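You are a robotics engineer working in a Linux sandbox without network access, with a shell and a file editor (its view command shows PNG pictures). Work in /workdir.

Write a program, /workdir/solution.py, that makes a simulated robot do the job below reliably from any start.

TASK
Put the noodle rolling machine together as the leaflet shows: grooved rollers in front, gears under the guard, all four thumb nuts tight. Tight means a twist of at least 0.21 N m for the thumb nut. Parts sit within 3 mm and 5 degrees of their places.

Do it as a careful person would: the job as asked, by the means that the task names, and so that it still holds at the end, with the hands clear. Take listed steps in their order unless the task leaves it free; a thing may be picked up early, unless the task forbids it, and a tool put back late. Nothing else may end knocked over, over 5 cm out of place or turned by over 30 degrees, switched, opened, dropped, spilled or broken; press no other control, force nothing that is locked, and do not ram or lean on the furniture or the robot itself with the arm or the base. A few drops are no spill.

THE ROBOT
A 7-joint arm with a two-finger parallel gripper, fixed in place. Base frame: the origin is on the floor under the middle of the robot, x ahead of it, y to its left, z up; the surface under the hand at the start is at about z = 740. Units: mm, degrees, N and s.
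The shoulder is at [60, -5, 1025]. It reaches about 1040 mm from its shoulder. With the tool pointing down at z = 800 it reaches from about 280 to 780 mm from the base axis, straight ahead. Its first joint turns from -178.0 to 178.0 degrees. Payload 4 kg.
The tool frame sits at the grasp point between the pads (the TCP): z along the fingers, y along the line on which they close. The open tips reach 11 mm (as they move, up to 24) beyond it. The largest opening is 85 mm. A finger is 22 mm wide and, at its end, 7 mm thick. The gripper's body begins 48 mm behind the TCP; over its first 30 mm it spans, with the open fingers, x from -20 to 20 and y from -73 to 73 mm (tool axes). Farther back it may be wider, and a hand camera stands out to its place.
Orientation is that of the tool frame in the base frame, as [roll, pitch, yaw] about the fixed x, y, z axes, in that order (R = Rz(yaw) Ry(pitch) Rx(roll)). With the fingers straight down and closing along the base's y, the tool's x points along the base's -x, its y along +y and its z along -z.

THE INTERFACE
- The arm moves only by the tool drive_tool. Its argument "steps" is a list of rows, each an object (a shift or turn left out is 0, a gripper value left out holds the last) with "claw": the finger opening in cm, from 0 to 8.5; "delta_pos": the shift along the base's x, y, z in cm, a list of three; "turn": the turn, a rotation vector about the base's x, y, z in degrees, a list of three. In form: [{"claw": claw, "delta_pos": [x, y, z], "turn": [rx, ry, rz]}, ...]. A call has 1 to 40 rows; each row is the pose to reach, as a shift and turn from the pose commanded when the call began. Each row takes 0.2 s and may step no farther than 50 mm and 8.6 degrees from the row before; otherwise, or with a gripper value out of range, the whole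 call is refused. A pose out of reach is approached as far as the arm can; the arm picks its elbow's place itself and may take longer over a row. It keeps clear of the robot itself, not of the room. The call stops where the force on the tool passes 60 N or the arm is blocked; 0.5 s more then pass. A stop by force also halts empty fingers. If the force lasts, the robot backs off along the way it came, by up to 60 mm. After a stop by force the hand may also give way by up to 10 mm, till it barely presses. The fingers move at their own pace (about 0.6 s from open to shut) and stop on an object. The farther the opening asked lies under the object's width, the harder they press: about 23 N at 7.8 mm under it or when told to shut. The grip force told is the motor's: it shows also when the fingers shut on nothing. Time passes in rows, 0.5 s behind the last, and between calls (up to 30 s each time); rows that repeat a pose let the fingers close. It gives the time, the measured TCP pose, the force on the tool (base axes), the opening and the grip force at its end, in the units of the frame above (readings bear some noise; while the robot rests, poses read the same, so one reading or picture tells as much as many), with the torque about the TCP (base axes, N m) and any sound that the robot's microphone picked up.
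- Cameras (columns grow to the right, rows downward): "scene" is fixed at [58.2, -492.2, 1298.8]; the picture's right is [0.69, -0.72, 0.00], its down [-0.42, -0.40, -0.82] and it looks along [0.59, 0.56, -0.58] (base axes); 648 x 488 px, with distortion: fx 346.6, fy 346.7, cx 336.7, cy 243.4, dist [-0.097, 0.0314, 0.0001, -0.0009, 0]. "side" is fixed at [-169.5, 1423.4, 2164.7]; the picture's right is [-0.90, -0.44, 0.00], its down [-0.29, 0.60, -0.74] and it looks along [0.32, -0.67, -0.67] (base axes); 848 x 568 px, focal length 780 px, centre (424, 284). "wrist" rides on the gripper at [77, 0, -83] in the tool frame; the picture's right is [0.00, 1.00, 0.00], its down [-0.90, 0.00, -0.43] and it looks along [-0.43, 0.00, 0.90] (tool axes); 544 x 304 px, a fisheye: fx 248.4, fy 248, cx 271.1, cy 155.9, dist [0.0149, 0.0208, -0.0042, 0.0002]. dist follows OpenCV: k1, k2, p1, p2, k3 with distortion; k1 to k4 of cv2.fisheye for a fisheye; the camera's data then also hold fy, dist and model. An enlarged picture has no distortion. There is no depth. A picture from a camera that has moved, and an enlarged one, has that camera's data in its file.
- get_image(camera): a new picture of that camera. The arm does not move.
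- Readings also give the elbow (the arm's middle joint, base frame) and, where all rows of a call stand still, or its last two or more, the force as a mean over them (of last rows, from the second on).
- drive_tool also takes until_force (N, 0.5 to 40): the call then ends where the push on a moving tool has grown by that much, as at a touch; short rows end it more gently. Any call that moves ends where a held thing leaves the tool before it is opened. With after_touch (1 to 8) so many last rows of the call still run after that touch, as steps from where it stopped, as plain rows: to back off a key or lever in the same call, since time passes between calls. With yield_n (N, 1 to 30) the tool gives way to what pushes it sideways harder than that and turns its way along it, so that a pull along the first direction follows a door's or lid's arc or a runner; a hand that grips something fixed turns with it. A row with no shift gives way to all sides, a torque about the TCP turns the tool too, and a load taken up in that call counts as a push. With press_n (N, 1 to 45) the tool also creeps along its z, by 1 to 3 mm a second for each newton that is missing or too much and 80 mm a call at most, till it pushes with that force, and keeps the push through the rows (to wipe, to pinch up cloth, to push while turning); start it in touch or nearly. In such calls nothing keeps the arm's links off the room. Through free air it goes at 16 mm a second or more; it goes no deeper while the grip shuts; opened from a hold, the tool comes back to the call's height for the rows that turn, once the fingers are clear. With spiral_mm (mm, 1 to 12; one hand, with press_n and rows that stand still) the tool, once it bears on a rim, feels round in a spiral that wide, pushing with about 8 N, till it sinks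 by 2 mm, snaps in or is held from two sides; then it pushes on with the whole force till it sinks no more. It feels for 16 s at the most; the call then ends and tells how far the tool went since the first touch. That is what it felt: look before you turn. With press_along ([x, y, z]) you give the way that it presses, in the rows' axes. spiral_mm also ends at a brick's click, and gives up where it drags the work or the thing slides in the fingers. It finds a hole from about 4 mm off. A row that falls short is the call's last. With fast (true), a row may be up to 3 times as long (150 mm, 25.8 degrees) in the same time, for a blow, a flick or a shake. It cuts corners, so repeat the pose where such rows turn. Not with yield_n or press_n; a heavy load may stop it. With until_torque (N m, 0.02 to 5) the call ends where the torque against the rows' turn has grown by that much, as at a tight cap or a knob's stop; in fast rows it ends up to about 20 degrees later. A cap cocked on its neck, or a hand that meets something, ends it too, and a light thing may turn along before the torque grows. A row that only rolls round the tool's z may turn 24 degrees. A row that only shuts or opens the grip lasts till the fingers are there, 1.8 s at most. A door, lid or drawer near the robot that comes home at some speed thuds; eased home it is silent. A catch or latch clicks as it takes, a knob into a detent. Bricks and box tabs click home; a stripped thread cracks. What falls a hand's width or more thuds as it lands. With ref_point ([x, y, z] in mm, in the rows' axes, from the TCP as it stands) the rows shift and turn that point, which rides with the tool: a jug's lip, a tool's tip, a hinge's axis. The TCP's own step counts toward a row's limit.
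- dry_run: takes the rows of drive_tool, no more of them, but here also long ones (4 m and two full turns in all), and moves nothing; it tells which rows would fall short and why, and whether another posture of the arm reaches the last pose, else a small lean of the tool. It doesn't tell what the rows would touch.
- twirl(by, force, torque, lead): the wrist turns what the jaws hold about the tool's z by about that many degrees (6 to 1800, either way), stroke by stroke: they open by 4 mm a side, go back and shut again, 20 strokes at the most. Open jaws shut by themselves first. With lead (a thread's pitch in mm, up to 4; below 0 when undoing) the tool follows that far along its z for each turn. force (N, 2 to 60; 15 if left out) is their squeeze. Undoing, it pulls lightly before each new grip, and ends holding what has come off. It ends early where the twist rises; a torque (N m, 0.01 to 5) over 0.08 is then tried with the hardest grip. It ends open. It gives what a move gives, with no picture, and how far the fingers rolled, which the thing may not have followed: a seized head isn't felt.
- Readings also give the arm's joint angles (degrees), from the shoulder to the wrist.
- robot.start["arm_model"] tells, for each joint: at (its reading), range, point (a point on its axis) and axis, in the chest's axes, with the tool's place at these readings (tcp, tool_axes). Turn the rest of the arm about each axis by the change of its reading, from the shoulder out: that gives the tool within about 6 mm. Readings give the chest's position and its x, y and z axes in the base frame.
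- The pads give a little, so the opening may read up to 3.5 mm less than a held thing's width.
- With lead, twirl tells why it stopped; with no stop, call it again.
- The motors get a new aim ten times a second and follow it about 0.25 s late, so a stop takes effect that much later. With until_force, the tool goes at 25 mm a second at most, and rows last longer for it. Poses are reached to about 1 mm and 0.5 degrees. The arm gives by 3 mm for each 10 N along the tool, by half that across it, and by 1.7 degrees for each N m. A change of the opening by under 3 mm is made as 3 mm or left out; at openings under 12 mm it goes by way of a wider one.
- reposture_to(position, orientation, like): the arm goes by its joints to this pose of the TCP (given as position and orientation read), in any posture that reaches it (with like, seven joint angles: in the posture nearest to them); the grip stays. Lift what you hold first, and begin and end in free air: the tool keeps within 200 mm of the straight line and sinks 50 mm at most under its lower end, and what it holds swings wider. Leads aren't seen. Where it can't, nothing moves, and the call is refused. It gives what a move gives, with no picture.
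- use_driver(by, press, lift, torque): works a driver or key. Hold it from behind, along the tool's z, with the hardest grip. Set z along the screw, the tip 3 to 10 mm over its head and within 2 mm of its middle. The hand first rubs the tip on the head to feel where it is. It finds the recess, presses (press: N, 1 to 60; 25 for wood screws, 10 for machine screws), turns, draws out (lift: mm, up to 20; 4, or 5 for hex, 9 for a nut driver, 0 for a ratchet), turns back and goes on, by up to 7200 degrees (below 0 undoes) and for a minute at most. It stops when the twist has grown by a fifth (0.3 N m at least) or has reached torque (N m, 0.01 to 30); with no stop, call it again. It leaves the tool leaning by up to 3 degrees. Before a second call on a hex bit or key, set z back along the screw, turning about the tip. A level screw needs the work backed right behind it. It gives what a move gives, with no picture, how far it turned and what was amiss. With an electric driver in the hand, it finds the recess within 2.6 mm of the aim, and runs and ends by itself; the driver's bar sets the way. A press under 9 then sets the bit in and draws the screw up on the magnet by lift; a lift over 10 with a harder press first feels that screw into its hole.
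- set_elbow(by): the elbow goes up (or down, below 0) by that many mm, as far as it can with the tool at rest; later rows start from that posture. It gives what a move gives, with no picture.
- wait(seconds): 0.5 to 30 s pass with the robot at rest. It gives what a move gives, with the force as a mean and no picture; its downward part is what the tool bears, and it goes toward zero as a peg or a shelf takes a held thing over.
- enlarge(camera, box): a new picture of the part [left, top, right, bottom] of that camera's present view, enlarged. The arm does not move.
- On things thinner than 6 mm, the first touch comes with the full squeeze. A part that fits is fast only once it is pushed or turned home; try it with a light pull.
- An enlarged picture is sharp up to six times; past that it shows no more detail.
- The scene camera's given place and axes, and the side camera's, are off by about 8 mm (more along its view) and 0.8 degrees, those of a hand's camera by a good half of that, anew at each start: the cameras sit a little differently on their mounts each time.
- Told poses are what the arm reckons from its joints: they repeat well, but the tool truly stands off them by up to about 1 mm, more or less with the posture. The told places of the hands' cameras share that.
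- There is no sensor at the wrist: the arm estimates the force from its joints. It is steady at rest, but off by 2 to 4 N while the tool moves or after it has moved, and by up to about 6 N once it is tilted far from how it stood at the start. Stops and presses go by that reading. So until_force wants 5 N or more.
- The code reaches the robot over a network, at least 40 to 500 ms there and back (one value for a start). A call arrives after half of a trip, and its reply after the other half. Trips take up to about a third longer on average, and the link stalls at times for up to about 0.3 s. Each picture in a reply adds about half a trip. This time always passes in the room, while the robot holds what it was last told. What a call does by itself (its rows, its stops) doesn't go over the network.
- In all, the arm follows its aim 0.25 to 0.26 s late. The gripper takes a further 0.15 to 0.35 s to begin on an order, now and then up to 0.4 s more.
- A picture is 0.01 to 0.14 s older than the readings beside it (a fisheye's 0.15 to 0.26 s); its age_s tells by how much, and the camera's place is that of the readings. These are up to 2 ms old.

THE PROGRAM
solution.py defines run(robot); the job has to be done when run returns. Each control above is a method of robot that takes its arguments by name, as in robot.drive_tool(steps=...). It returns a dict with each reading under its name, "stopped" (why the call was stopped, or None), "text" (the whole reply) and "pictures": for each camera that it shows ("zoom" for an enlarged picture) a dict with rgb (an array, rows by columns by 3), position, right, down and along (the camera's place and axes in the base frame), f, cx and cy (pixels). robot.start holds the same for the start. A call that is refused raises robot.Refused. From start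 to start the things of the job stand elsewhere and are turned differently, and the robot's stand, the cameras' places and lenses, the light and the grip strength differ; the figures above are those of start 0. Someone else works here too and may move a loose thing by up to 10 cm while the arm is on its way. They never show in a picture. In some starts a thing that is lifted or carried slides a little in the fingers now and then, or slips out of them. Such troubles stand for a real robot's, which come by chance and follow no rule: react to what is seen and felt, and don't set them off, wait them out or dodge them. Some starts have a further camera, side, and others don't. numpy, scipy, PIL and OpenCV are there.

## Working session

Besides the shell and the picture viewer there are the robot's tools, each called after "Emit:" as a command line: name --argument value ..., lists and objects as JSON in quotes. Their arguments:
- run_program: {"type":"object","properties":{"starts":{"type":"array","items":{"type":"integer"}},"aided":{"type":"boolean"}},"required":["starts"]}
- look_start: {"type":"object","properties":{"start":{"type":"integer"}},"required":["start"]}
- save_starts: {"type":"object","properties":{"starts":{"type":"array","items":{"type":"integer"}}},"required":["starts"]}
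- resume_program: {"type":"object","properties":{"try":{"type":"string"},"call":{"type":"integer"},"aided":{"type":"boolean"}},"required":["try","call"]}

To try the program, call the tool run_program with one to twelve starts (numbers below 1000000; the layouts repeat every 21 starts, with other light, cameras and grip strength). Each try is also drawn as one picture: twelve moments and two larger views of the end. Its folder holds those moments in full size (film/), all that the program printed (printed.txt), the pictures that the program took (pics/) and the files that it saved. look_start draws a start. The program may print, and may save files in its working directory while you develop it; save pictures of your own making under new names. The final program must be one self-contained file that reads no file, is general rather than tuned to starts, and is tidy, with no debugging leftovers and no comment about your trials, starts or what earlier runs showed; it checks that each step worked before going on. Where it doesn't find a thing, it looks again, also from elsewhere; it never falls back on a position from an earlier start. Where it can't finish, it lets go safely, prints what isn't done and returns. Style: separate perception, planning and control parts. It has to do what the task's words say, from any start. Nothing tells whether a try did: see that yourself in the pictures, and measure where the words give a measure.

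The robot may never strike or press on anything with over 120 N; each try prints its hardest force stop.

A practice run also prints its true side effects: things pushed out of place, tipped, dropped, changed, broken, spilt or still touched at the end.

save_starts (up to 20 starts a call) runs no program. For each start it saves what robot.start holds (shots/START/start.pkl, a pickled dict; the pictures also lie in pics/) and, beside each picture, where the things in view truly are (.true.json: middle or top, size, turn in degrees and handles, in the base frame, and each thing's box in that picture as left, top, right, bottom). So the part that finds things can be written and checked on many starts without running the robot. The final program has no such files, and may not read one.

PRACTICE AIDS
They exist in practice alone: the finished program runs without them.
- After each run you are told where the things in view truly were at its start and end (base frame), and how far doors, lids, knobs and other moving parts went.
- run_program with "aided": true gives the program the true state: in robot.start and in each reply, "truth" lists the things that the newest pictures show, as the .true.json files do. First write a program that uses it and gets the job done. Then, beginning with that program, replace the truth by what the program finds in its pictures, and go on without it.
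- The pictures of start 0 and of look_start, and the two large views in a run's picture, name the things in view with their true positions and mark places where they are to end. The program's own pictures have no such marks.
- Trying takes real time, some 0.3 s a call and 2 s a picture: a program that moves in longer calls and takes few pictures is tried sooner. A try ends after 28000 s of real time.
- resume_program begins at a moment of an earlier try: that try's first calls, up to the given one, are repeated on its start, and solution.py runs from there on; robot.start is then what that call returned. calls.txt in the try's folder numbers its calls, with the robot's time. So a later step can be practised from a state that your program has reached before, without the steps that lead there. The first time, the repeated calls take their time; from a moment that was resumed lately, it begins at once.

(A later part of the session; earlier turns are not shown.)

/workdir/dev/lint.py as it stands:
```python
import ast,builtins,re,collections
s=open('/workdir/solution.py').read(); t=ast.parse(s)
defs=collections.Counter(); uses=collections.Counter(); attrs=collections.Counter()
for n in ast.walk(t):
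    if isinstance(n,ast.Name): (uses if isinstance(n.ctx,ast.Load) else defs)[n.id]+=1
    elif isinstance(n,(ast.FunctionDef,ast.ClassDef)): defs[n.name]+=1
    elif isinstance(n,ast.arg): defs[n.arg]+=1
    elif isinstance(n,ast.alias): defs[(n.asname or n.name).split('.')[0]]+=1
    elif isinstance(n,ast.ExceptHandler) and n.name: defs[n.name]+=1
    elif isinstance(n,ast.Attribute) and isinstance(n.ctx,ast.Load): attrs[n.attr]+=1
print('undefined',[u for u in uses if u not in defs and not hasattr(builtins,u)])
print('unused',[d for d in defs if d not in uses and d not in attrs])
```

Emit:
run_program --starts '[79,80,91,92,93,94,95,96,98,99]'

```text
start 79: the program ran to its end; ended at 1643 s after 667 calls; force stops 0; side effects: none; picture: runs/052_start79/film.png
truly, at the start (base frame, mm): side frame middle [612.0, 270.0, 787.0], turned -73.0 degrees; clamp bar middle [372.0, 266.0, 746.0], turned -137.0 degrees; side frame middle [592.0, 474.0, 787.0], turned 48.0 degrees; clamp bar middle [537.0, 163.0, 746.0], turned 33.0 degrees; grooved roller middle [111.0, 520.0, 764.0], turned -51.0 degrees; grooved roller middle [159.0, 559.0, 764.0], turned -51.0 degrees; smooth roller middle [207.0, 598.0, 764.0], turned -51.0 degrees; drive roller middle [245.0, 650.0, 764.0], turned -51.0 degrees; bearing block middle [809.0, 58.0, 751.0], turned 61.0 degrees; bearing block middle [479.0, 112.0, 751.0], turned 124.0 degrees; bearing block middle [547.0, 7.0, 751.0], turned -131.0 degrees; bearing block middle [717.0, 6.0, 751.0], turned 68.0 degrees; gear guard middle [753.0, 165.0, 786.0], turned 104.0 degrees; feed table middle [299.0, 812.0, 771.0], turned 157.0 degrees; hand wheel middle [325.0, 487.0, 782.0], turned 131.0 degrees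; thumb nut middle [522.0, 69.0, 747.0], turned -75.0 degrees
truly, at the end (base frame, mm): side frame middle [369.0, 480.0, 801.0], turned -45.0 degrees; clamp bar middle [479.0, 368.0, 854.0], turned -45.0 degrees; side frame middle [480.0, 368.0, 801.0], turned -45.0 degrees; clamp bar middle [369.0, 481.0, 854.0], turned 135.0 degrees; grooved roller middle [406.0, 400.0, 788.0], turned -45.0 degrees; grooved roller middle [405.0, 400.0, 819.0], turned -45.0 degrees; smooth roller middle [448.0, 443.0, 788.0], turned -45.0 degrees; drive roller middle [438.0, 453.0, 819.0], turned -45.0 degrees; bearing block middle [502.0, 389.0, 836.0], turned 135.0 degrees; bearing block middle [459.0, 347.0, 836.0], turned 136.0 degrees; bearing block middle [348.0, 457.0, 836.0], turned -45.0 degrees; bearing block middle [391.0, 501.0, 836.0], turned 135.0 degrees; gear guard middle [502.0, 346.0, 800.0], turned -45.0 degrees; feed table middle [479.0, 479.0, 785.0], turned -45.0 degrees; hand wheel middle [359.0, 532.0, 819.0], turned -45.0 degrees; thumb nut middle [433.0, 322.0, 868.0], turned 61.0 degrees
Trying again: the hand wheel slipped out of the fingers.
Trying again: the bearing block slipped out of the fingers.
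The machine is together.

start 80: the program ran to its end; ended at 1774 s after 673 calls; force stops 0; side effects: none; picture: runs/052_start80/film.png
truly, at the start (base frame, mm): side frame middle [562.0, 394.0, 787.0], turned -56.0 degrees; clamp bar middle [433.0, 193.0, 746.0], turned 49.0 degrees; side frame middle [605.0, 345.0, 787.0], turned -44.0 degrees; clamp bar middle [425.0, 300.0, 746.0], turned 64.0 degrees; grooved roller middle [47.0, 588.0, 764.0], turned -34.0 degrees; grooved roller middle [82.0, 639.0, 764.0], turned -34.0 degrees; smooth roller middle [116.0, 691.0, 764.0], turned -34.0 degrees; drive roller middle [138.0, 751.0, 764.0], turned -34.0 degrees; bearing block middle [289.0, 381.0, 751.0], turned 133.0 degrees; bearing block middle [771.0, 260.0, 751.0], turned -21.0 degrees; bearing block middle [318.0, 294.0, 751.0], turned -170.0 degrees; bearing block middle [624.0, 53.0, 751.0], turned -58.0 degrees; gear guard middle [765.0, 418.0, 786.0], turned 28.0 degrees; feed table middle [311.0, 641.0, 771.0], turned 63.0 degrees; hand wheel middle [196.0, 784.0, 782.0], turned 164.0 degrees; thumb nut middle [505.0, 203.0, 747.0], turned -31.0 degrees
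truly, at the end (base frame, mm): side frame middle [409.0, 439.0, 801.0], turned -45.0 degrees; clamp bar middle [410.0, 440.0, 854.0], turned 135.0 degrees; side frame middle [298.0, 551.0, 801.0], turned -45.0 degrees; clamp bar middle [298.0, 552.0, 854.0], turned 135.0 degrees; grooved roller middle [335.0, 471.0, 819.0], turned -45.0 degrees; grooved roller middle [335.0, 471.0, 788.0], turned -45.0 degrees; smooth roller middle [378.0, 514.0, 788.0], turned -45.0 degrees; drive roller middle [366.0, 524.0, 819.0], turned -45.0 degrees; bearing block middle [431.0, 460.0, 836.0], turned -45.0 degrees; bearing block middle [319.0, 571.0, 836.0], turned -45.0 degrees; bearing block middle [276.0, 530.0, 836.0], turned -45.0 degrees; bearing block middle [388.0, 418.0, 836.0], turned -45.0 degrees; gear guard middle [431.0, 417.0, 800.0], turned -45.0 degrees; feed table middle [408.0, 550.0, 785.0], turned -44.0 degrees; hand wheel middle [288.0, 602.0, 819.0], turned -45.0 degrees; thumb nut middle [344.0, 598.0, 868.0], turned 104.0 degrees
Trying again: the grasp on the bearing block failed.
Trying again: the bearing block slipped out of the fingers.
The machine is together.

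start 91: the program ran to its end; ended at 1443 s after 638 calls; force stops 0; side effects: none; picture: runs/052_start91/film.png
truly, at the start (base frame, mm): side frame middle [542.0, 424.0, 787.0], turned -22.0 degrees; clamp bar middle [405.0, 196.0, 746.0], turned 36.0 degrees; side frame middle [664.0, 361.0, 787.0], turned -44.0 degrees; clamp bar middle [462.0, 239.0, 746.0], turned 48.0 degrees; grooved roller middle [49.0, 589.0, 764.0], turned -26.0 degrees; grooved roller middle [77.0, 645.0, 764.0], turned -26.0 degrees; smooth roller middle [104.0, 700.0, 764.0], turned -26.0 degrees; drive roller middle [118.0, 763.0, 764.0], turned -26.0 degrees; bearing block middle [154.0, 497.0, 751.0], turned -2.0 degrees; bearing block middle [490.0, 320.0, 751.0], turned -167.0 degrees; bearing block middle [355.0, 323.0, 751.0], turned -148.0 degrees; bearing block middle [697.0, 74.0, 751.0], turned -12.0 degrees; gear guard middle [688.0, 219.0, 786.0], turned -30.0 degrees; feed table middle [307.0, 636.0, 771.0], turned 57.0 degrees; hand wheel middle [345.0, 816.0, 782.0], turned -157.0 degrees; thumb nut middle [574.0, 222.0, 747.0], turned -93.0 degrees
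truly, at the end (base frame, mm): side frame middle [298.0, 551.0, 801.0], turned -45.0 degrees; clamp bar middle [409.0, 440.0, 854.0], turned 135.0 degrees; side frame middle [410.0, 439.0, 801.0], turned -45.0 degrees; clamp bar middle [298.0, 550.0, 854.0], turned 135.0 degrees; grooved roller middle [336.0, 471.0, 819.0], turned -45.0 degrees; grooved roller middle [335.0, 471.0, 788.0], turned -45.0 degrees; smooth roller middle [378.0, 514.0, 788.0], turned -45.0 degrees; drive roller middle [367.0, 524.0, 819.0], turned -45.0 degrees; bearing block middle [277.0, 530.0, 836.0], turned -45.0 degrees; bearing block middle [319.0, 572.0, 836.0], turned 135.0 degrees; bearing block middle [431.0, 459.0, 836.0], turned 135.0 degrees; bearing block middle [389.0, 417.0, 836.0], turned -45.0 degrees; gear guard middle [432.0, 418.0, 800.0], turned -45.0 degrees; feed table middle [408.0, 550.0, 785.0], turned 136.0 degrees; hand wheel middle [289.0, 602.0, 819.0], turned -45.0 degrees; thumb nut middle [344.0, 598.0, 868.0], turned 31.0 degrees
Trying again: the grasp on the clamp bar failed.
Trying again: the gear guard doesn't go in.
The machine is together.

start 92: the program ran to its end; ended at 1650 s after 690 calls; force stops 0; side effects: none; picture: runs/052_start92/film.png
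truly, at the start (base frame, mm): side frame middle [545.0, 346.0, 787.0], turned 55.0 degrees; clamp bar middle [286.0, 357.0, 746.0], turned 81.0 degrees; side frame middle [741.0, 202.0, 787.0], turned -85.0 degrees; clamp bar middle [398.0, 273.0, 746.0], turned 139.0 degrees; grooved roller middle [36.0, 596.0, 764.0], turned -46.0 degrees; grooved roller middle [80.0, 640.0, 764.0], turned -46.0 degrees; smooth roller middle [125.0, 683.0, 764.0], turned -46.0 degrees; drive roller middle [158.0, 737.0, 764.0], turned -46.0 degrees; bearing block middle [499.0, 195.0, 751.0], turned 105.0 degrees; bearing block middle [568.0, 423.0, 751.0], turned 40.0 degrees; bearing block middle [655.0, 391.0, 751.0], turned -118.0 degrees; bearing block middle [674.0, 20.0, 751.0], turned 6.0 degrees; gear guard middle [769.0, 382.0, 786.0], turned 113.0 degrees; feed table middle [235.0, 844.0, 771.0], turned 26.0 degrees; hand wheel middle [277.0, 630.0, 782.0], turned 47.0 degrees; thumb nut middle [508.0, 133.0, 747.0], turned -49.0 degrees
truly, at the end (base frame, mm): side frame middle [298.0, 551.0, 801.0], turned 135.0 degrees; clamp bar middle [409.0, 439.0, 854.0], turned 135.0 degrees; side frame middle [410.0, 439.0, 801.0], turned -45.0 degrees; clamp bar middle [298.0, 550.0, 854.0], turned 135.0 degrees; grooved roller middle [335.0, 470.0, 788.0], turned -45.0 degrees; grooved roller middle [336.0, 471.0, 819.0], turned -45.0 degrees; smooth roller middle [378.0, 513.0, 788.0], turned -45.0 degrees; drive roller middle [368.0, 524.0, 819.0], turned -45.0 degrees; bearing block middle [276.0, 529.0, 836.0], turned 135.0 degrees; bearing block middle [388.0, 417.0, 836.0], turned 135.0 degrees; bearing block middle [431.0, 461.0, 836.0], turned -45.0 degrees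; bearing block middle [319.0, 573.0, 836.0], turned -45.0 degrees; gear guard middle [431.0, 417.0, 800.0], turned -45.0 degrees; feed table middle [408.0, 549.0, 785.0], turned 135.0 degrees; hand wheel middle [290.0, 603.0, 819.0], turned -45.0 degrees; thumb nut middle [363.0, 392.0, 868.0], turned 82.0 degrees
Trying again: the grasp on the bearing block failed.
The machine is together.

start 93: the program ran to its end; ended at 1526 s after 579 calls; force stops 0; side effects: none; picture: runs/052_start93/film.png
truly, at the start (base frame, mm): side frame middle [652.0, 240.0, 787.0], turned -45.0 degrees; clamp bar middle [389.0, 184.0, 746.0], turned 83.0 degrees; side frame middle [685.0, 190.0, 787.0], turned -42.0 degrees; clamp bar middle [502.0, 110.0, 746.0], turned 114.0 degrees; grooved roller middle [121.0, 423.0, 764.0], turned -37.0 degrees; grooved roller middle [159.0, 473.0, 764.0], turned -37.0 degrees; smooth roller middle [197.0, 522.0, 764.0], turned -37.0 degrees; drive roller middle [222.0, 581.0, 764.0], turned -37.0 degrees; bearing block middle [419.0, 531.0, 751.0], turned -22.0 degrees; bearing block middle [796.0, 74.0, 751.0], turned -154.0 degrees; bearing block middle [644.0, -138.0, 751.0], turned -58.0 degrees; bearing block middle [564.0, 404.0, 751.0], turned -163.0 degrees; gear guard middle [681.0, 91.0, 786.0], turned -51.0 degrees; feed table middle [256.0, 689.0, 771.0], turned -41.0 degrees; hand wheel middle [475.0, 815.0, 782.0], turned -65.0 degrees; thumb nut middle [541.0, 39.0, 747.0], turned -31.0 degrees
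truly, at the end (base frame, mm): side frame middle [480.0, 298.0, 801.0], turned -45.0 degrees; clamp bar middle [481.0, 298.0, 854.0], turned 135.0 degrees; side frame middle [369.0, 409.0, 801.0], turned -45.0 degrees; clamp bar middle [369.0, 410.0, 854.0], turned 135.0 degrees; grooved roller middle [406.0, 329.0, 819.0], turned -45.0 degrees; grooved roller middle [406.0, 330.0, 788.0], turned -45.0 degrees; smooth roller middle [449.0, 371.0, 788.0], turned -45.0 degrees; drive roller middle [438.0, 383.0, 819.0], turned -45.0 degrees; bearing block middle [458.0, 277.0, 836.0], turned -45.0 degrees; bearing block middle [501.0, 319.0, 836.0], turned 135.0 degrees; bearing block middle [347.0, 388.0, 836.0], turned -45.0 degrees; bearing block middle [391.0, 430.0, 836.0], turned -45.0 degrees; gear guard middle [503.0, 276.0, 800.0], turned -45.0 degrees; feed table middle [479.0, 408.0, 785.0], turned -47.0 degrees; hand wheel middle [360.0, 461.0, 819.0], turned -45.0 degrees; thumb nut middle [433.0, 251.0, 868.0], turned 96.0 degrees
The machine is together.

start 94: the program ran to its end; ended at 1991 s after 745 calls; force stops 0; side effects: none; picture: runs/052_start94/film.png
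truly, at the start (base frame, mm): side frame middle [489.0, 375.0, 787.0], turned -43.0 degrees; clamp bar middle [213.0, 359.0, 746.0], turned 71.0 degrees; side frame middle [593.0, 296.0, 787.0], turned -53.0 degrees; clamp bar middle [430.0, 211.0, 746.0], turned 152.0 degrees; grooved roller middle [41.0, 533.0, 764.0], turned -40.0 degrees; grooved roller middle [81.0, 581.0, 764.0], turned -40.0 degrees; smooth roller middle [120.0, 628.0, 764.0], turned -40.0 degrees; drive roller middle [148.0, 686.0, 764.0], turned -40.0 degrees; bearing block middle [696.0, 186.0, 751.0], turned 11.0 degrees; bearing block middle [320.0, 189.0, 751.0], turned 40.0 degrees; bearing block middle [490.0, 168.0, 751.0], turned 60.0 degrees; bearing block middle [640.0, 79.0, 751.0], turned -173.0 degrees; gear guard middle [640.0, 244.0, 786.0], turned -51.0 degrees; feed table middle [253.0, 884.0, 771.0], turned 114.0 degrees; hand wheel middle [261.0, 652.0, 782.0], turned 57.0 degrees; thumb nut middle [585.0, 133.0, 747.0], turned -59.0 degrees
truly, at the end (base frame, mm): side frame middle [374.0, 404.0, 801.0], turned -45.0 degrees; clamp bar middle [374.0, 404.0, 854.0], turned -45.0 degrees; side frame middle [262.0, 515.0, 801.0], turned 135.0 degrees; clamp bar middle [263.0, 516.0, 854.0], turned 135.0 degrees; grooved roller middle [300.0, 435.0, 819.0], turned -45.0 degrees; grooved roller middle [300.0, 436.0, 788.0], turned -45.0 degrees; smooth roller middle [342.0, 479.0, 788.0], turned -45.0 degrees; drive roller middle [332.0, 489.0, 819.0], turned -45.0 degrees; bearing block middle [285.0, 537.0, 836.0], turned 135.0 degrees; bearing block middle [396.0, 425.0, 836.0], turned 135.0 degrees; bearing block middle [354.0, 383.0, 836.0], turned 135.0 degrees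; bearing block middle [241.0, 494.0, 836.0], turned 135.0 degrees; gear guard middle [396.0, 382.0, 800.0], turned -45.0 degrees; feed table middle [373.0, 514.0, 785.0], turned -47.0 degrees; hand wheel middle [253.0, 568.0, 819.0], turned -45.0 degrees; thumb nut middle [309.0, 562.0, 868.0], turned 78.0 degrees
Trying again: the side frame slipped out of the fingers.
Trying again: the side frame slipped out of the fingers.
Trying again: the side frame slipped out of the fingers.
Trying again: the thumb nut slipped out of the fingers.
The machine is together.

start 95: the program ran to its end; ended at 1729 s after 707 calls; force stops 0; side effects: none; picture: runs/052_start95/film.png
truly, at the start (base frame, mm): side frame middle [619.0, -112.0, 787.0], turned -88.0 degrees; clamp bar middle [386.0, -15.0, 746.0], turned -138.0 degrees; side frame middle [655.0, -170.0, 787.0], turned -94.0 degrees; clamp bar middle [460.0, -164.0, 746.0], turned -83.0 degrees; grooved roller middle [395.0, 480.0, 764.0], turned -106.0 degrees; grooved roller middle [454.0, 463.0, 764.0], turned -106.0 degrees; smooth roller middle [514.0, 446.0, 764.0], turned -106.0 degrees; drive roller middle [578.0, 443.0, 764.0], turned -106.0 degrees; bearing block middle [385.0, 101.0, 751.0], turned 79.0 degrees; bearing block middle [509.0, -319.0, 751.0], turned 40.0 degrees; bearing block middle [702.0, -4.0, 751.0], turned 138.0 degrees; bearing block middle [605.0, -43.0, 751.0], turned -33.0 degrees; gear guard middle [629.0, -246.0, 786.0], turned -88.0 degrees; feed table middle [764.0, 539.0, 771.0], turned 153.0 degrees; hand wheel middle [711.0, 147.0, 782.0], turned -71.0 degrees; thumb nut middle [394.0, -223.0, 747.0], turned 145.0 degrees
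truly, at the end (base frame, mm): side frame middle [549.0, 71.0, 801.0], turned 90.0 degrees; clamp bar middle [550.0, 71.0, 854.0], turned -90.0 degrees; side frame middle [550.0, 229.0, 801.0], turned -90.0 degrees; clamp bar middle [551.0, 229.0, 854.0], turned -90.0 degrees; grooved roller middle [520.0, 146.0, 788.0], turned -90.0 degrees; grooved roller middle [520.0, 145.0, 819.0], turned -90.0 degrees; smooth roller middle [580.0, 146.0, 788.0], turned -90.0 degrees; drive roller middle [580.0, 162.0, 819.0], turned -90.0 degrees; bearing block middle [579.0, 72.0, 836.0], turned -90.0 degrees; bearing block middle [580.0, 230.0, 836.0], turned 90.0 degrees; bearing block middle [520.0, 229.0, 836.0], turned 90.0 degrees; bearing block middle [520.0, 71.0, 836.0], turned -90.0 degrees; gear guard middle [549.0, 41.0, 800.0], turned -90.0 degrees; feed table middle [628.0, 150.0, 785.0], turned -89.0 degrees; hand wheel middle [580.0, 272.0, 819.0], turned -90.0 degrees; thumb nut middle [616.0, 71.0, 868.0], turned -112.0 degrees
Trying again: the side frame slipped out of the fingers.
Trying again: the feed table slipped out of the fingers.
The machine is together.

start 96: the program ran to its end; ended at 1651 s after 678 calls; force stops 0; side effects: none; picture: runs/052_start96/film.png
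truly, at the start (base frame, mm): side frame middle [537.0, -59.0, 787.0], turned -90.0 degrees; clamp bar middle [331.0, -108.0, 746.0], turned 11.0 degrees; side frame middle [681.0, -138.0, 787.0], turned -92.0 degrees; clamp bar middle [384.0, -105.0, 746.0], turned 0.0 degrees; grooved roller middle [342.0, 420.0, 764.0], turned -96.0 degrees; grooved roller middle [403.0, 413.0, 764.0], turned -96.0 degrees; smooth roller middle [465.0, 406.0, 764.0], turned -96.0 degrees; drive roller middle [528.0, 414.0, 764.0], turned -96.0 degrees; bearing block middle [497.0, -13.0, 751.0], turned -10.0 degrees; bearing block middle [415.0, 4.0, 751.0], turned -91.0 degrees; bearing block middle [566.0, -9.0, 751.0], turned -70.0 degrees; bearing block middle [464.0, -284.0, 751.0], turned 55.0 degrees; gear guard middle [565.0, -279.0, 786.0], turned 170.0 degrees; feed table middle [771.0, 547.0, 771.0], turned 152.0 degrees; hand wheel middle [666.0, 430.0, 786.0], turned -101.0 degrees; thumb nut middle [347.0, -229.0, 747.0], turned -96.0 degrees
truly, at the end (base frame, mm): side frame middle [500.0, 228.0, 801.0], turned -90.0 degrees; clamp bar middle [500.0, 70.0, 854.0], turned 90.0 degrees; side frame middle [501.0, 71.0, 801.0], turned -90.0 degrees; clamp bar middle [500.0, 229.0, 854.0], turned 90.0 degrees; grooved roller middle [470.0, 146.0, 788.0], turned -90.0 degrees; grooved roller middle [471.0, 146.0, 819.0], turned -90.0 degrees; smooth roller middle [530.0, 146.0, 788.0], turned -90.0 degrees; drive roller middle [530.0, 161.0, 819.0], turned -90.0 degrees; bearing block middle [530.0, 228.0, 836.0], turned 90.0 degrees; bearing block middle [531.0, 71.0, 836.0], turned -90.0 degrees; bearing block middle [470.0, 70.0, 836.0], turned -90.0 degrees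; bearing block middle [470.0, 229.0, 836.0], turned 90.0 degrees; gear guard middle [500.0, 40.0, 800.0], turned -90.0 degrees; feed table middle [578.0, 151.0, 785.0], turned -90.0 degrees; hand wheel middle [529.0, 272.0, 819.0], turned -90.0 degrees; thumb nut middle [566.0, 71.0, 868.0], turned -14.0 degrees
Trying again: the side frame slipped out of the fingers.
Trying again: the gear guard slipped out of the fingers.
The machine is together.

start 98: the program ran to its end; ended at 1608 s after 634 calls; force stops 0; side effects: none; picture: runs/052_start98/film.png
truly, at the start (base frame, mm): side frame middle [673.0, -66.0, 787.0], turned -69.0 degrees; clamp bar middle [550.0, -364.0, 746.0], turned -68.0 degrees; side frame middle [755.0, -296.0, 787.0], turned 113.0 degrees; clamp bar middle [545.0, -140.0, 746.0], turned -95.0 degrees; grooved roller middle [452.0, 510.0, 764.0], turned -104.0 degrees; grooved roller middle [512.0, 495.0, 764.0], turned -104.0 degrees; smooth roller middle [572.0, 479.0, 764.0], turned -104.0 degrees; drive roller middle [636.0, 479.0, 764.0], turned -104.0 degrees; bearing block middle [574.0, -199.0, 751.0], turned 2.0 degrees; bearing block middle [439.0, -353.0, 751.0], turned -71.0 degrees; bearing block middle [464.0, 147.0, 751.0], turned 138.0 degrees; bearing block middle [427.0, -144.0, 751.0], turned -63.0 degrees; gear guard middle [700.0, -187.0, 786.0], turned -67.0 degrees; feed table middle [881.0, 449.0, 771.0], turned -151.0 degrees; hand wheel middle [753.0, 214.0, 754.0], turned 147.0 degrees; thumb nut middle [439.0, -220.0, 747.0], turned -111.0 degrees
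truly, at the end (base frame, mm): side frame middle [600.0, 229.0, 801.0], turned -90.0 degrees; clamp bar middle [600.0, 71.0, 854.0], turned -90.0 degrees; side frame middle [600.0, 71.0, 801.0], turned -90.0 degrees; clamp bar middle [599.0, 228.0, 854.0], turned -90.0 degrees; grooved roller middle [570.0, 146.0, 788.0], turned -90.0 degrees; grooved roller middle [570.0, 146.0, 819.0], turned -90.0 degrees; smooth roller middle [630.0, 145.0, 788.0], turned -90.0 degrees; drive roller middle [630.0, 162.0, 819.0], turned -90.0 degrees; bearing block middle [569.0, 229.0, 836.0], turned 90.0 degrees; bearing block middle [630.0, 229.0, 836.0], turned -90.0 degrees; bearing block middle [630.0, 71.0, 836.0], turned -90.0 degrees; bearing block middle [569.0, 71.0, 836.0], turned -90.0 degrees; gear guard middle [600.0, 40.0, 800.0], turned -90.0 degrees; feed table middle [678.0, 150.0, 785.0], turned 88.0 degrees; hand wheel middle [630.0, 272.0, 819.0], turned -90.0 degrees; thumb nut middle [666.0, 71.0, 868.0], turned -17.0 degrees
Trying again: the hand wheel lies otherwise than it seemed.
The machine is together.

start 99: the program ran to its end; ended at 1624 s after 682 calls; force stops 0; side effects: none; picture: runs/052_start99/film.png
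truly, at the start (base frame, mm): side frame middle [567.0, 360.0, 787.0], turned -77.0 degrees; clamp bar middle [293.0, 343.0, 746.0], turned -134.0 degrees; side frame middle [702.0, 218.0, 787.0], turned -142.0 degrees; clamp bar middle [429.0, 231.0, 746.0], turned 69.0 degrees; grooved roller middle [29.0, 612.0, 764.0], turned -57.0 degrees; grooved roller middle [81.0, 646.0, 764.0], turned -57.0 degrees; smooth roller middle [133.0, 680.0, 764.0], turned -57.0 degrees; drive roller middle [176.0, 727.0, 764.0], turned -57.0 degrees; bearing block middle [615.0, 207.0, 751.0], turned 134.0 degrees; bearing block middle [643.0, 99.0, 751.0], turned -44.0 degrees; bearing block middle [493.0, 277.0, 751.0], turned -171.0 degrees; bearing block middle [449.0, 105.0, 751.0], turned 121.0 degrees; gear guard middle [751.0, 406.0, 786.0], turned -63.0 degrees; feed table middle [238.0, 873.0, 771.0], turned 117.0 degrees; hand wheel middle [250.0, 560.0, 782.0], turned 139.0 degrees; thumb nut middle [494.0, 133.0, 747.0], turned -53.0 degrees
truly, at the end (base frame, mm): side frame middle [298.0, 551.0, 801.0], turned -45.0 degrees; clamp bar middle [410.0, 439.0, 854.0], turned -45.0 degrees; side frame middle [410.0, 440.0, 801.0], turned -45.0 degrees; clamp bar middle [297.0, 551.0, 854.0], turned 135.0 degrees; grooved roller middle [335.0, 472.0, 788.0], turned -45.0 degrees; grooved roller middle [336.0, 471.0, 819.0], turned -45.0 degrees; smooth roller middle [378.0, 515.0, 788.0], turned -45.0 degrees; drive roller middle [366.0, 524.0, 820.0], turned -45.0 degrees; bearing block middle [277.0, 529.0, 836.0], turned 135.0 degrees; bearing block middle [320.0, 572.0, 837.0], turned -45.0 degrees; bearing block middle [388.0, 418.0, 836.0], turned -44.0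 degrees; bearing block middle [431.0, 461.0, 837.0], turned 135.0 degrees; gear guard middle [432.0, 418.0, 800.0], turned -45.0 degrees; feed table middle [408.0, 549.0, 785.0], turned -45.0 degrees; hand wheel middle [288.0, 603.0, 819.0], turned -45.0 degrees; thumb nut middle [456.0, 486.0, 868.0], turned 87.0 degrees
Trying again: the hand wheel isn't where it was.
Trying again: the grasp on the feed table failed.
The machine is together.
```

```bash
cd /workdir/dev; export OMP_NUM_THREADS=1; cat > t_end.py <<'E'
import numpy as np
D={
79:(45,'F369,480 F480,368 B479,368 B369,481 G406,400 G405,400 S448,443 D438,453 K502,389 K459,347 K348,457 K391,501 U502,346 T479,479 W359,532 N433,322'),
80:(45,'F409,439 F298,551 B410,440 B298,552 G335,471 G335,471 S378,514 D366,524 K431,460 K319,571 K276,530 K388,418 U431,417 T408,550 W288,602 N344,598'),
91:(45,'F298,551 F410,439 B409,440 B298,550 G336,471 G335,471 S378,514 D367,524 K277,530 K319,572 K431,459 K389,417 U432,418 T408,550 W289,602 N344,598'),
92:(45,'F298,551 F410,439 B409,439 B298,550 G335,470 G336,471 S378,513 D368,524 K276,529 K388,417 K431,461 K319,573 U431,417 T408,549 W290,603 N363,392'),
93:(45,'F480,298 F369,409 B481,298 B369,410 G406,329 G406,330 S449,371 D438,383 K458,277 K501,319 K347,388 K391,430 U503,276 T479,408 W360,461 N433,251'),
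94:(45,'F374,404 F262,515 B374,404 B263,516 G300,435 G300,436 S342,479 D332,489 K285,537 K396,425 K354,383 K241,494 U396,382 T373,514 W253,568 N309,562'),
95:(0,'F549,71 F550,229 B550,71 B551,229 G520,146 G520,145 S580,146 D580,162 K579,72 K580,230 K520,229 K520,71 U549,41 T628,150 W580,272 N616,71'),
96:(0,'F500,228 F501,71 B500,70 B500,229 G470,146 G471,146 S530,146 D530,161 K530,228 K531,71 K470,70 K470,229 U500,40 T578,151 W529,272 N566,71'),
98:(0,'F600,229 F600,71 B600,71 B599,228 G570,146 G570,146 S630,145 D630,162 K569,229 K630,229 K630,71 K569,71 U600,40 T678,150 W630,272 N666,71'),
99:(45,'F298,551 F410,440 B410,439 B297,551 G335,472 G336,471 S378,515 D366,524 K277,529 K320,572 K388,418 K431,461 U432,418 T408,549 W288,603 N456,486')}
N=dict(F=[(0,79),(0,-79)],B=[(0,79),(0,-79)],G=[(-30,-4)],S=[(30,-4)],D=[(30,11)],K=[(a,b) for a in(30,-30) for b in(79,-79)],U=[(0,-111.25)],T=[(78,0)],W=[(30,122)],N=[(a,b) for a in(66,-66) for b in(79,-79)])
for s,(a,t) in D.items():
    c,n=np.cos(np.radians(a)),np.sin(np.radians(a)); R=np.array([[c,n],[-n,c]])
    P=[(w[0],R@np.array(eval(w[1:]),float)) for w in t.split()]; m=np.round((P[0][1]+P[1][1])/100)*50
    e=sorted(((min(np.linalg.norm(p-m-q) for q in N[k]),k) for k,p in P),reverse=True); print(s,m,[(k,round(float(x),1)) for x,k in e[:3]])
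E
python t_end.py; cmp ../solution.py final_052.py && cmp ../solution.py ../runs/052_start79/solution.py && echo "solution.py = tested build"; cat t_kn.py | head -30; (timeout 520 python t_kn.py 052_start79 052_start80 052_start91 052_start92 052_start93 > o1.txt 2>&1 & timeout 520 python t_kn.py 052_start94 052_start95 052_start96 052_start98 052_start99 > o2.txt 2>&1; wait); grep -v calib o1.txt o2.txt | cut -c1-170
```

```text
79 [600.  -0.] [('K', 2.1), ('K', 1.4), ('B', 1.2)]
80 [600. 100.] [('U', 1.4), ('B', 1.2), ('B', 1.1)]
91 [600. 100.] [('U', 1.7), ('K', 1.4), ('K', 1.2)]
92 [600. 100.] [('W', 1.6), ('U', 1.4), ('T', 1.3)]
93 [550. -50.] [('K', 1.5), ('S', 1.2), ('U', 1.1)]
94 [550. 100.] [('K', 1.5), ('U', 1.4), ('K', 1.2)]
95 [550. 150.] [('U', 2.5), ('K', 1.4), ('K', 1.0)]
96 [500. 150.] [('U', 1.2), ('W', 1.0), ('T', 1.0)]
98 [600. 150.] [('B', 1.4), ('U', 1.2), ('S', 1.0)]
99 [600. 100.] [('U', 1.7), ('S', 1.7), ('T', 1.3)]
solution.py = tested build
from offl import *
import offl,io,contextlib
def measure(view,pose,r0,r1,n):
    angles = np.radians(bearing(view.eye - place_of(pose)) + np.arange(-51.5, 51.5, 0.5))
    radii = np.linspace(r0, r1, n)[:, None]
    rim = np.stack(np.broadcast_arrays(radii * np.cos(angles), radii * np.sin(angles), NUT_TOP - 0.5), -1)
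    shade = cv2.remap(view.tone.mean(2), view.project(rim + place_of(pose)).astype(np.float32), None, cv2.INTER_LINEAR).min(0)
    shade = shade - np.polyval(np.polyfit(angles, shade, 2), angles)
    z=shade @ np.exp(1j * KNURL_RIDGES * angles)
    return np.degrees(np.angle(z)) / KNURL_RIDGES, abs(z)/np.sqrt((shade**2).sum()*len(shade)/2)
for name in sys.argv[1:]:
    R=Run(name)
    with contextlib.redirect_stdout(io.StringIO()): sc=R.scene()
    seats=[s for s in seats_of_leaflet() if s.kind is NUT]; out={}
    for n in R.nums:
        j=json.load(open(f'{R.R}/pics/{n:03d}_zoom.json')); eye=np.array(j['position'])
        for s in seats:
            P=shift(*place_of(sc.machine@s.pose)); d=eye-place_of(P)
            if abs(np.hypot(*d[:2])-77)<4 and abs(d[2]-110)<6 and j['f']>1200:
                v=R.view(n,40); out.setdefault(s.name,[]).append(measure(v,P,13,15,12)+measure(v,P,12.5,17,27))
    for k,a in out.items():
        a=np.array(a); print(name[-7:],k[:-4],len(a),'old',a[:,0].round().astype(int),'q%.2f'%a[:,1].min(),'new',a[:,2].round().astype(int),'q%.2f'%a[:,3].min(),flush=True)
o1.txt:/workdir/dev/t_kn.py:10: RuntimeWarning: invalid value encountered in scalar divide
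o1.txt:  return np.degrees(np.angle(z)) / KNURL_RIDGES, abs(z)/np.sqrt((shade**2).sum()*len(shade)/2)
o1.txt:start79 front left 6 old [ 10 -11 -11  13  11   0] qnan new [ 10 -11 -11  13  11   0] qnan
o1.txt:start79 rear left 5 old [ 2 -2 -3 -4 -5] q0.81 new [ 2 -2 -3 -4 -5] q0.81
o1.txt:start79 front right 4 old [-12  12 -11  10] q0.48 new [-12  12  12  10] q0.86
o1.txt:start79 rear right 5 old [ 8  0 -2 -2 -3] q0.83 new [ 8  0 -2 -2 -3] q0.82
o1.txt:start80 front left 4 old [11  8  8  5] q0.89 new [11  8  8  5] q0.89
o1.txt:start80 rear left 5 old [9 3 2 1 0] q0.92 new [9 3 2 1 0] q0.91
o1.txt:start80 front right 4 old [ 2  2 -2 -3] q0.83 new [ 2  2 -3 -3] q0.83
o1.txt:start80 rear right 4 old [ -9 -12  10  10] q0.84 new [ -9 -12  11  10] q0.84
o1.txt:start91 front left 4 old [-2  5 -2 -3] q0.51 new [-2  3 -2 -4] q0.80
o1.txt:start91 rear left 4 old [ 12 -13  11   8] q0.83 new [12 12 11  8] q0.92
o1.txt:start91 front right 5 old [-4  4  3  2  0] q0.62 new [-4  4  1  2 -1] q0.87
o1.txt:start91 rear right 4 old [2 2 1 0] q0.83 new [2 2 1 0] q0.83
o1.txt:start92 front left 4 old [-11 -10  10  10] q0.91 new [-12 -10  11  10] q0.91
o1.txt:start92 rear left 5 old [ 4 -6 -6 -7 -9] q0.91 new [ 4 -6 -6 -7 -9] q0.91
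o1.txt:start92 front right 4 old [4 5 4 3] q0.90 new [4 5 4 3] q0.90
o1.txt:start92 rear right 5 old [-2 -7 -7 -8 -9] q0.88 new [-2 -7 -7 -8 -9] q0.88
o1.txt:start93 front left 4 old [4 8 7 5] q0.93 new [4 8 7 5] q0.92
o1.txt:start93 rear left 5 old [ 0 12 12 11 10] q0.93 new [ 0 12 12 11 10] q0.92
o1.txt:start93 front right 5 old [-12  -5  -6  -7  -7] q0.92 new [-12  -5  -6  -7  -7] q0.91
o1.txt:start93 rear right 4 old [4 3 2 1] q0.92 new [4 3 2 1] q0.92
o2.txt:start94 front left 5 old [  3 -11 -11 -13 -13] q0.88 new [  3 -11 -11 -13 -13] q0.89
o2.txt:start94 rear left 5 old [-11   2   2   1   0] q0.90 new [-11   2   2   1   0] q0.89
o2.txt:start94 front right 5 old [  0  -9  -9 -10 -11] q0.91 new [ -1  -9  -9 -10 -11] q0.90
o2.txt:start94 rear right 5 old [-4  2  2  2  1] q0.92 new [-5  3  2  2  1] q0.92
o2.txt:start95 front left 5 old [-12   0   0   1   0] q0.91 new [-12   0   0   1   0] q0.91
o2.txt:start95 rear left 4 old [11 12 11 12] q0.72 new [11 12 11 12] q0.87
o2.txt:start95 front right 4 old [-3 -8 -6 -6] q0.88 new [-3 -8 -6 -6] q0.92
o2.txt:start95 rear right 5 old [-2 -8 -8 -9 -9] q0.92 new [-2 -8 -8 -9 -9] q0.92
o2.txt:start96 front left 5 old [-9  8  6  2  4] q0.58 new [-9  8  6  3  4] q0.88
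o2.txt:start96 rear left 5 old [-3  7  7  7  5] q0.90 new [-3  7  7  7  5] q0.89
o2.txt:start96 front right 5 old [-6  6  5 -2  3] q0.21 new [-6  6  5  3  3] q0.82
o2.txt:start96 rear right 5 old [  7  11 -12  13  12] q0.37 new [  7 -10 -12  13  12] q0.84
o2.txt:start98 front left 4 old [4 3 2 0] q0.90 new [4 3 3 0] q0.91
o2.txt:start98 rear left 5 old [ 2 -4 -5 -6 -7] q0.91 new [ 2 -4 -5 -6 -7] q0.91
o2.txt:start98 front right 5 old [-5  5  3  3  2] q0.92 new [-5  5  3  3  2] q0.91
o2.txt:start98 rear right 4 old [-13   9   9   9] q0.91 new [-13   9   9   9] q0.91
o2.txt:start99 front left 5 old [ 1  2 -4 -7  1] q0.23 new [ 0 -5 -5 -7 -7] q0.75
o2.txt:start99 rear left 5 old [-1 12 11 11  8] q0.56 new [-1 12 11 11  8] q0.88
o2.txt:start99 front right 5 old [ -4 -11  10  10   3] q0.20 new [-5 11 10 10 10] q0.62
o2.txt:start99 rear right 5 old [-6 10 10 11  9] q0.85 new [-6 10 10 11  9] q0.85
```

View /workdir/runs/052_start94/film.png

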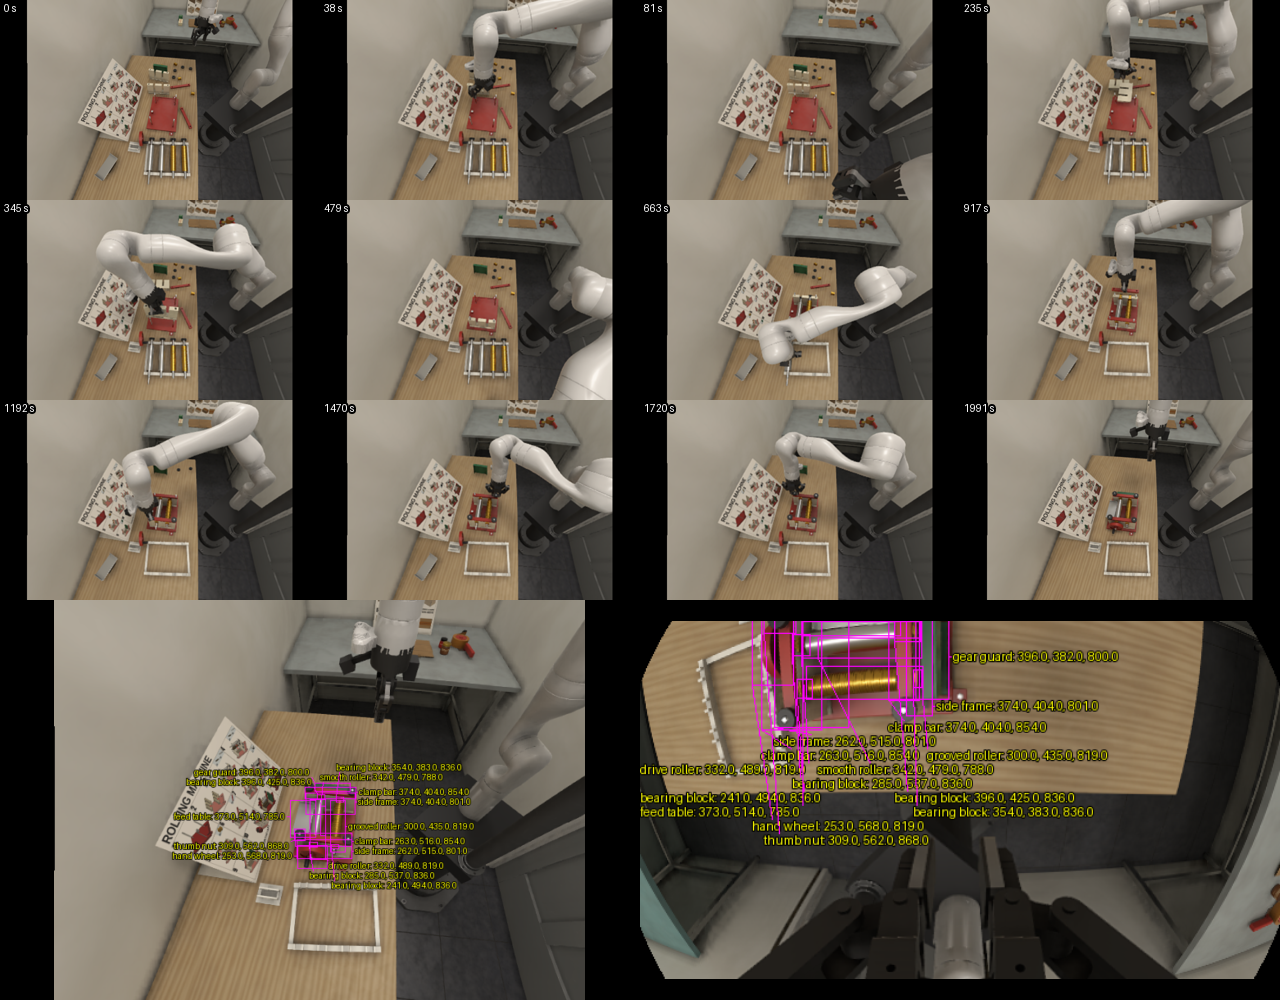

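```bash
cd /workdir; python dev/lint.py; grep -nE "open\(|pickle|truth|DEV|note\(|dump\(|/workdir|start [0-9]|TODO" solution.py; grep -nE "^(import|from) " solution.py; grep -n "print(" solution.py; head -12 solution.py; cmp solution.py runs/052_start99/solution.py && echo "identical to the tested file"
```

```text
undefined []
unused ['__init__', '_']
6:import contextlib
7:import dataclasses
8:import functools
9:import itertools
10:import math
11:from dataclasses import dataclass
13:import cv2
14:import numpy as np
15:from scipy.optimize import least_squares
16:from scipy.spatial.transform import Rotation
2444:                print(f"Trying again: {setback}.")
2490:            print(f"The {self.held.part.kind.name} is still in the hand; it would fall from here.")
2502:        print(f"Stopped: {reason}.")
2505:    print("Not in place: " + ", ".join(left) + "." if left else "The machine is together.")
"""Assembles the noodle rolling machine as its leaflet shows.

The file has five parts: geometry, the shapes of the things, perception, planning and control.
Lengths are in mm, angles in degrees, poses are 4 x 4 matrices in the robot's base frame.
"""
import contextlib
import dataclasses
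import functools
import itertools
import math
from dataclasses import dataclass

identical to the tested file
```

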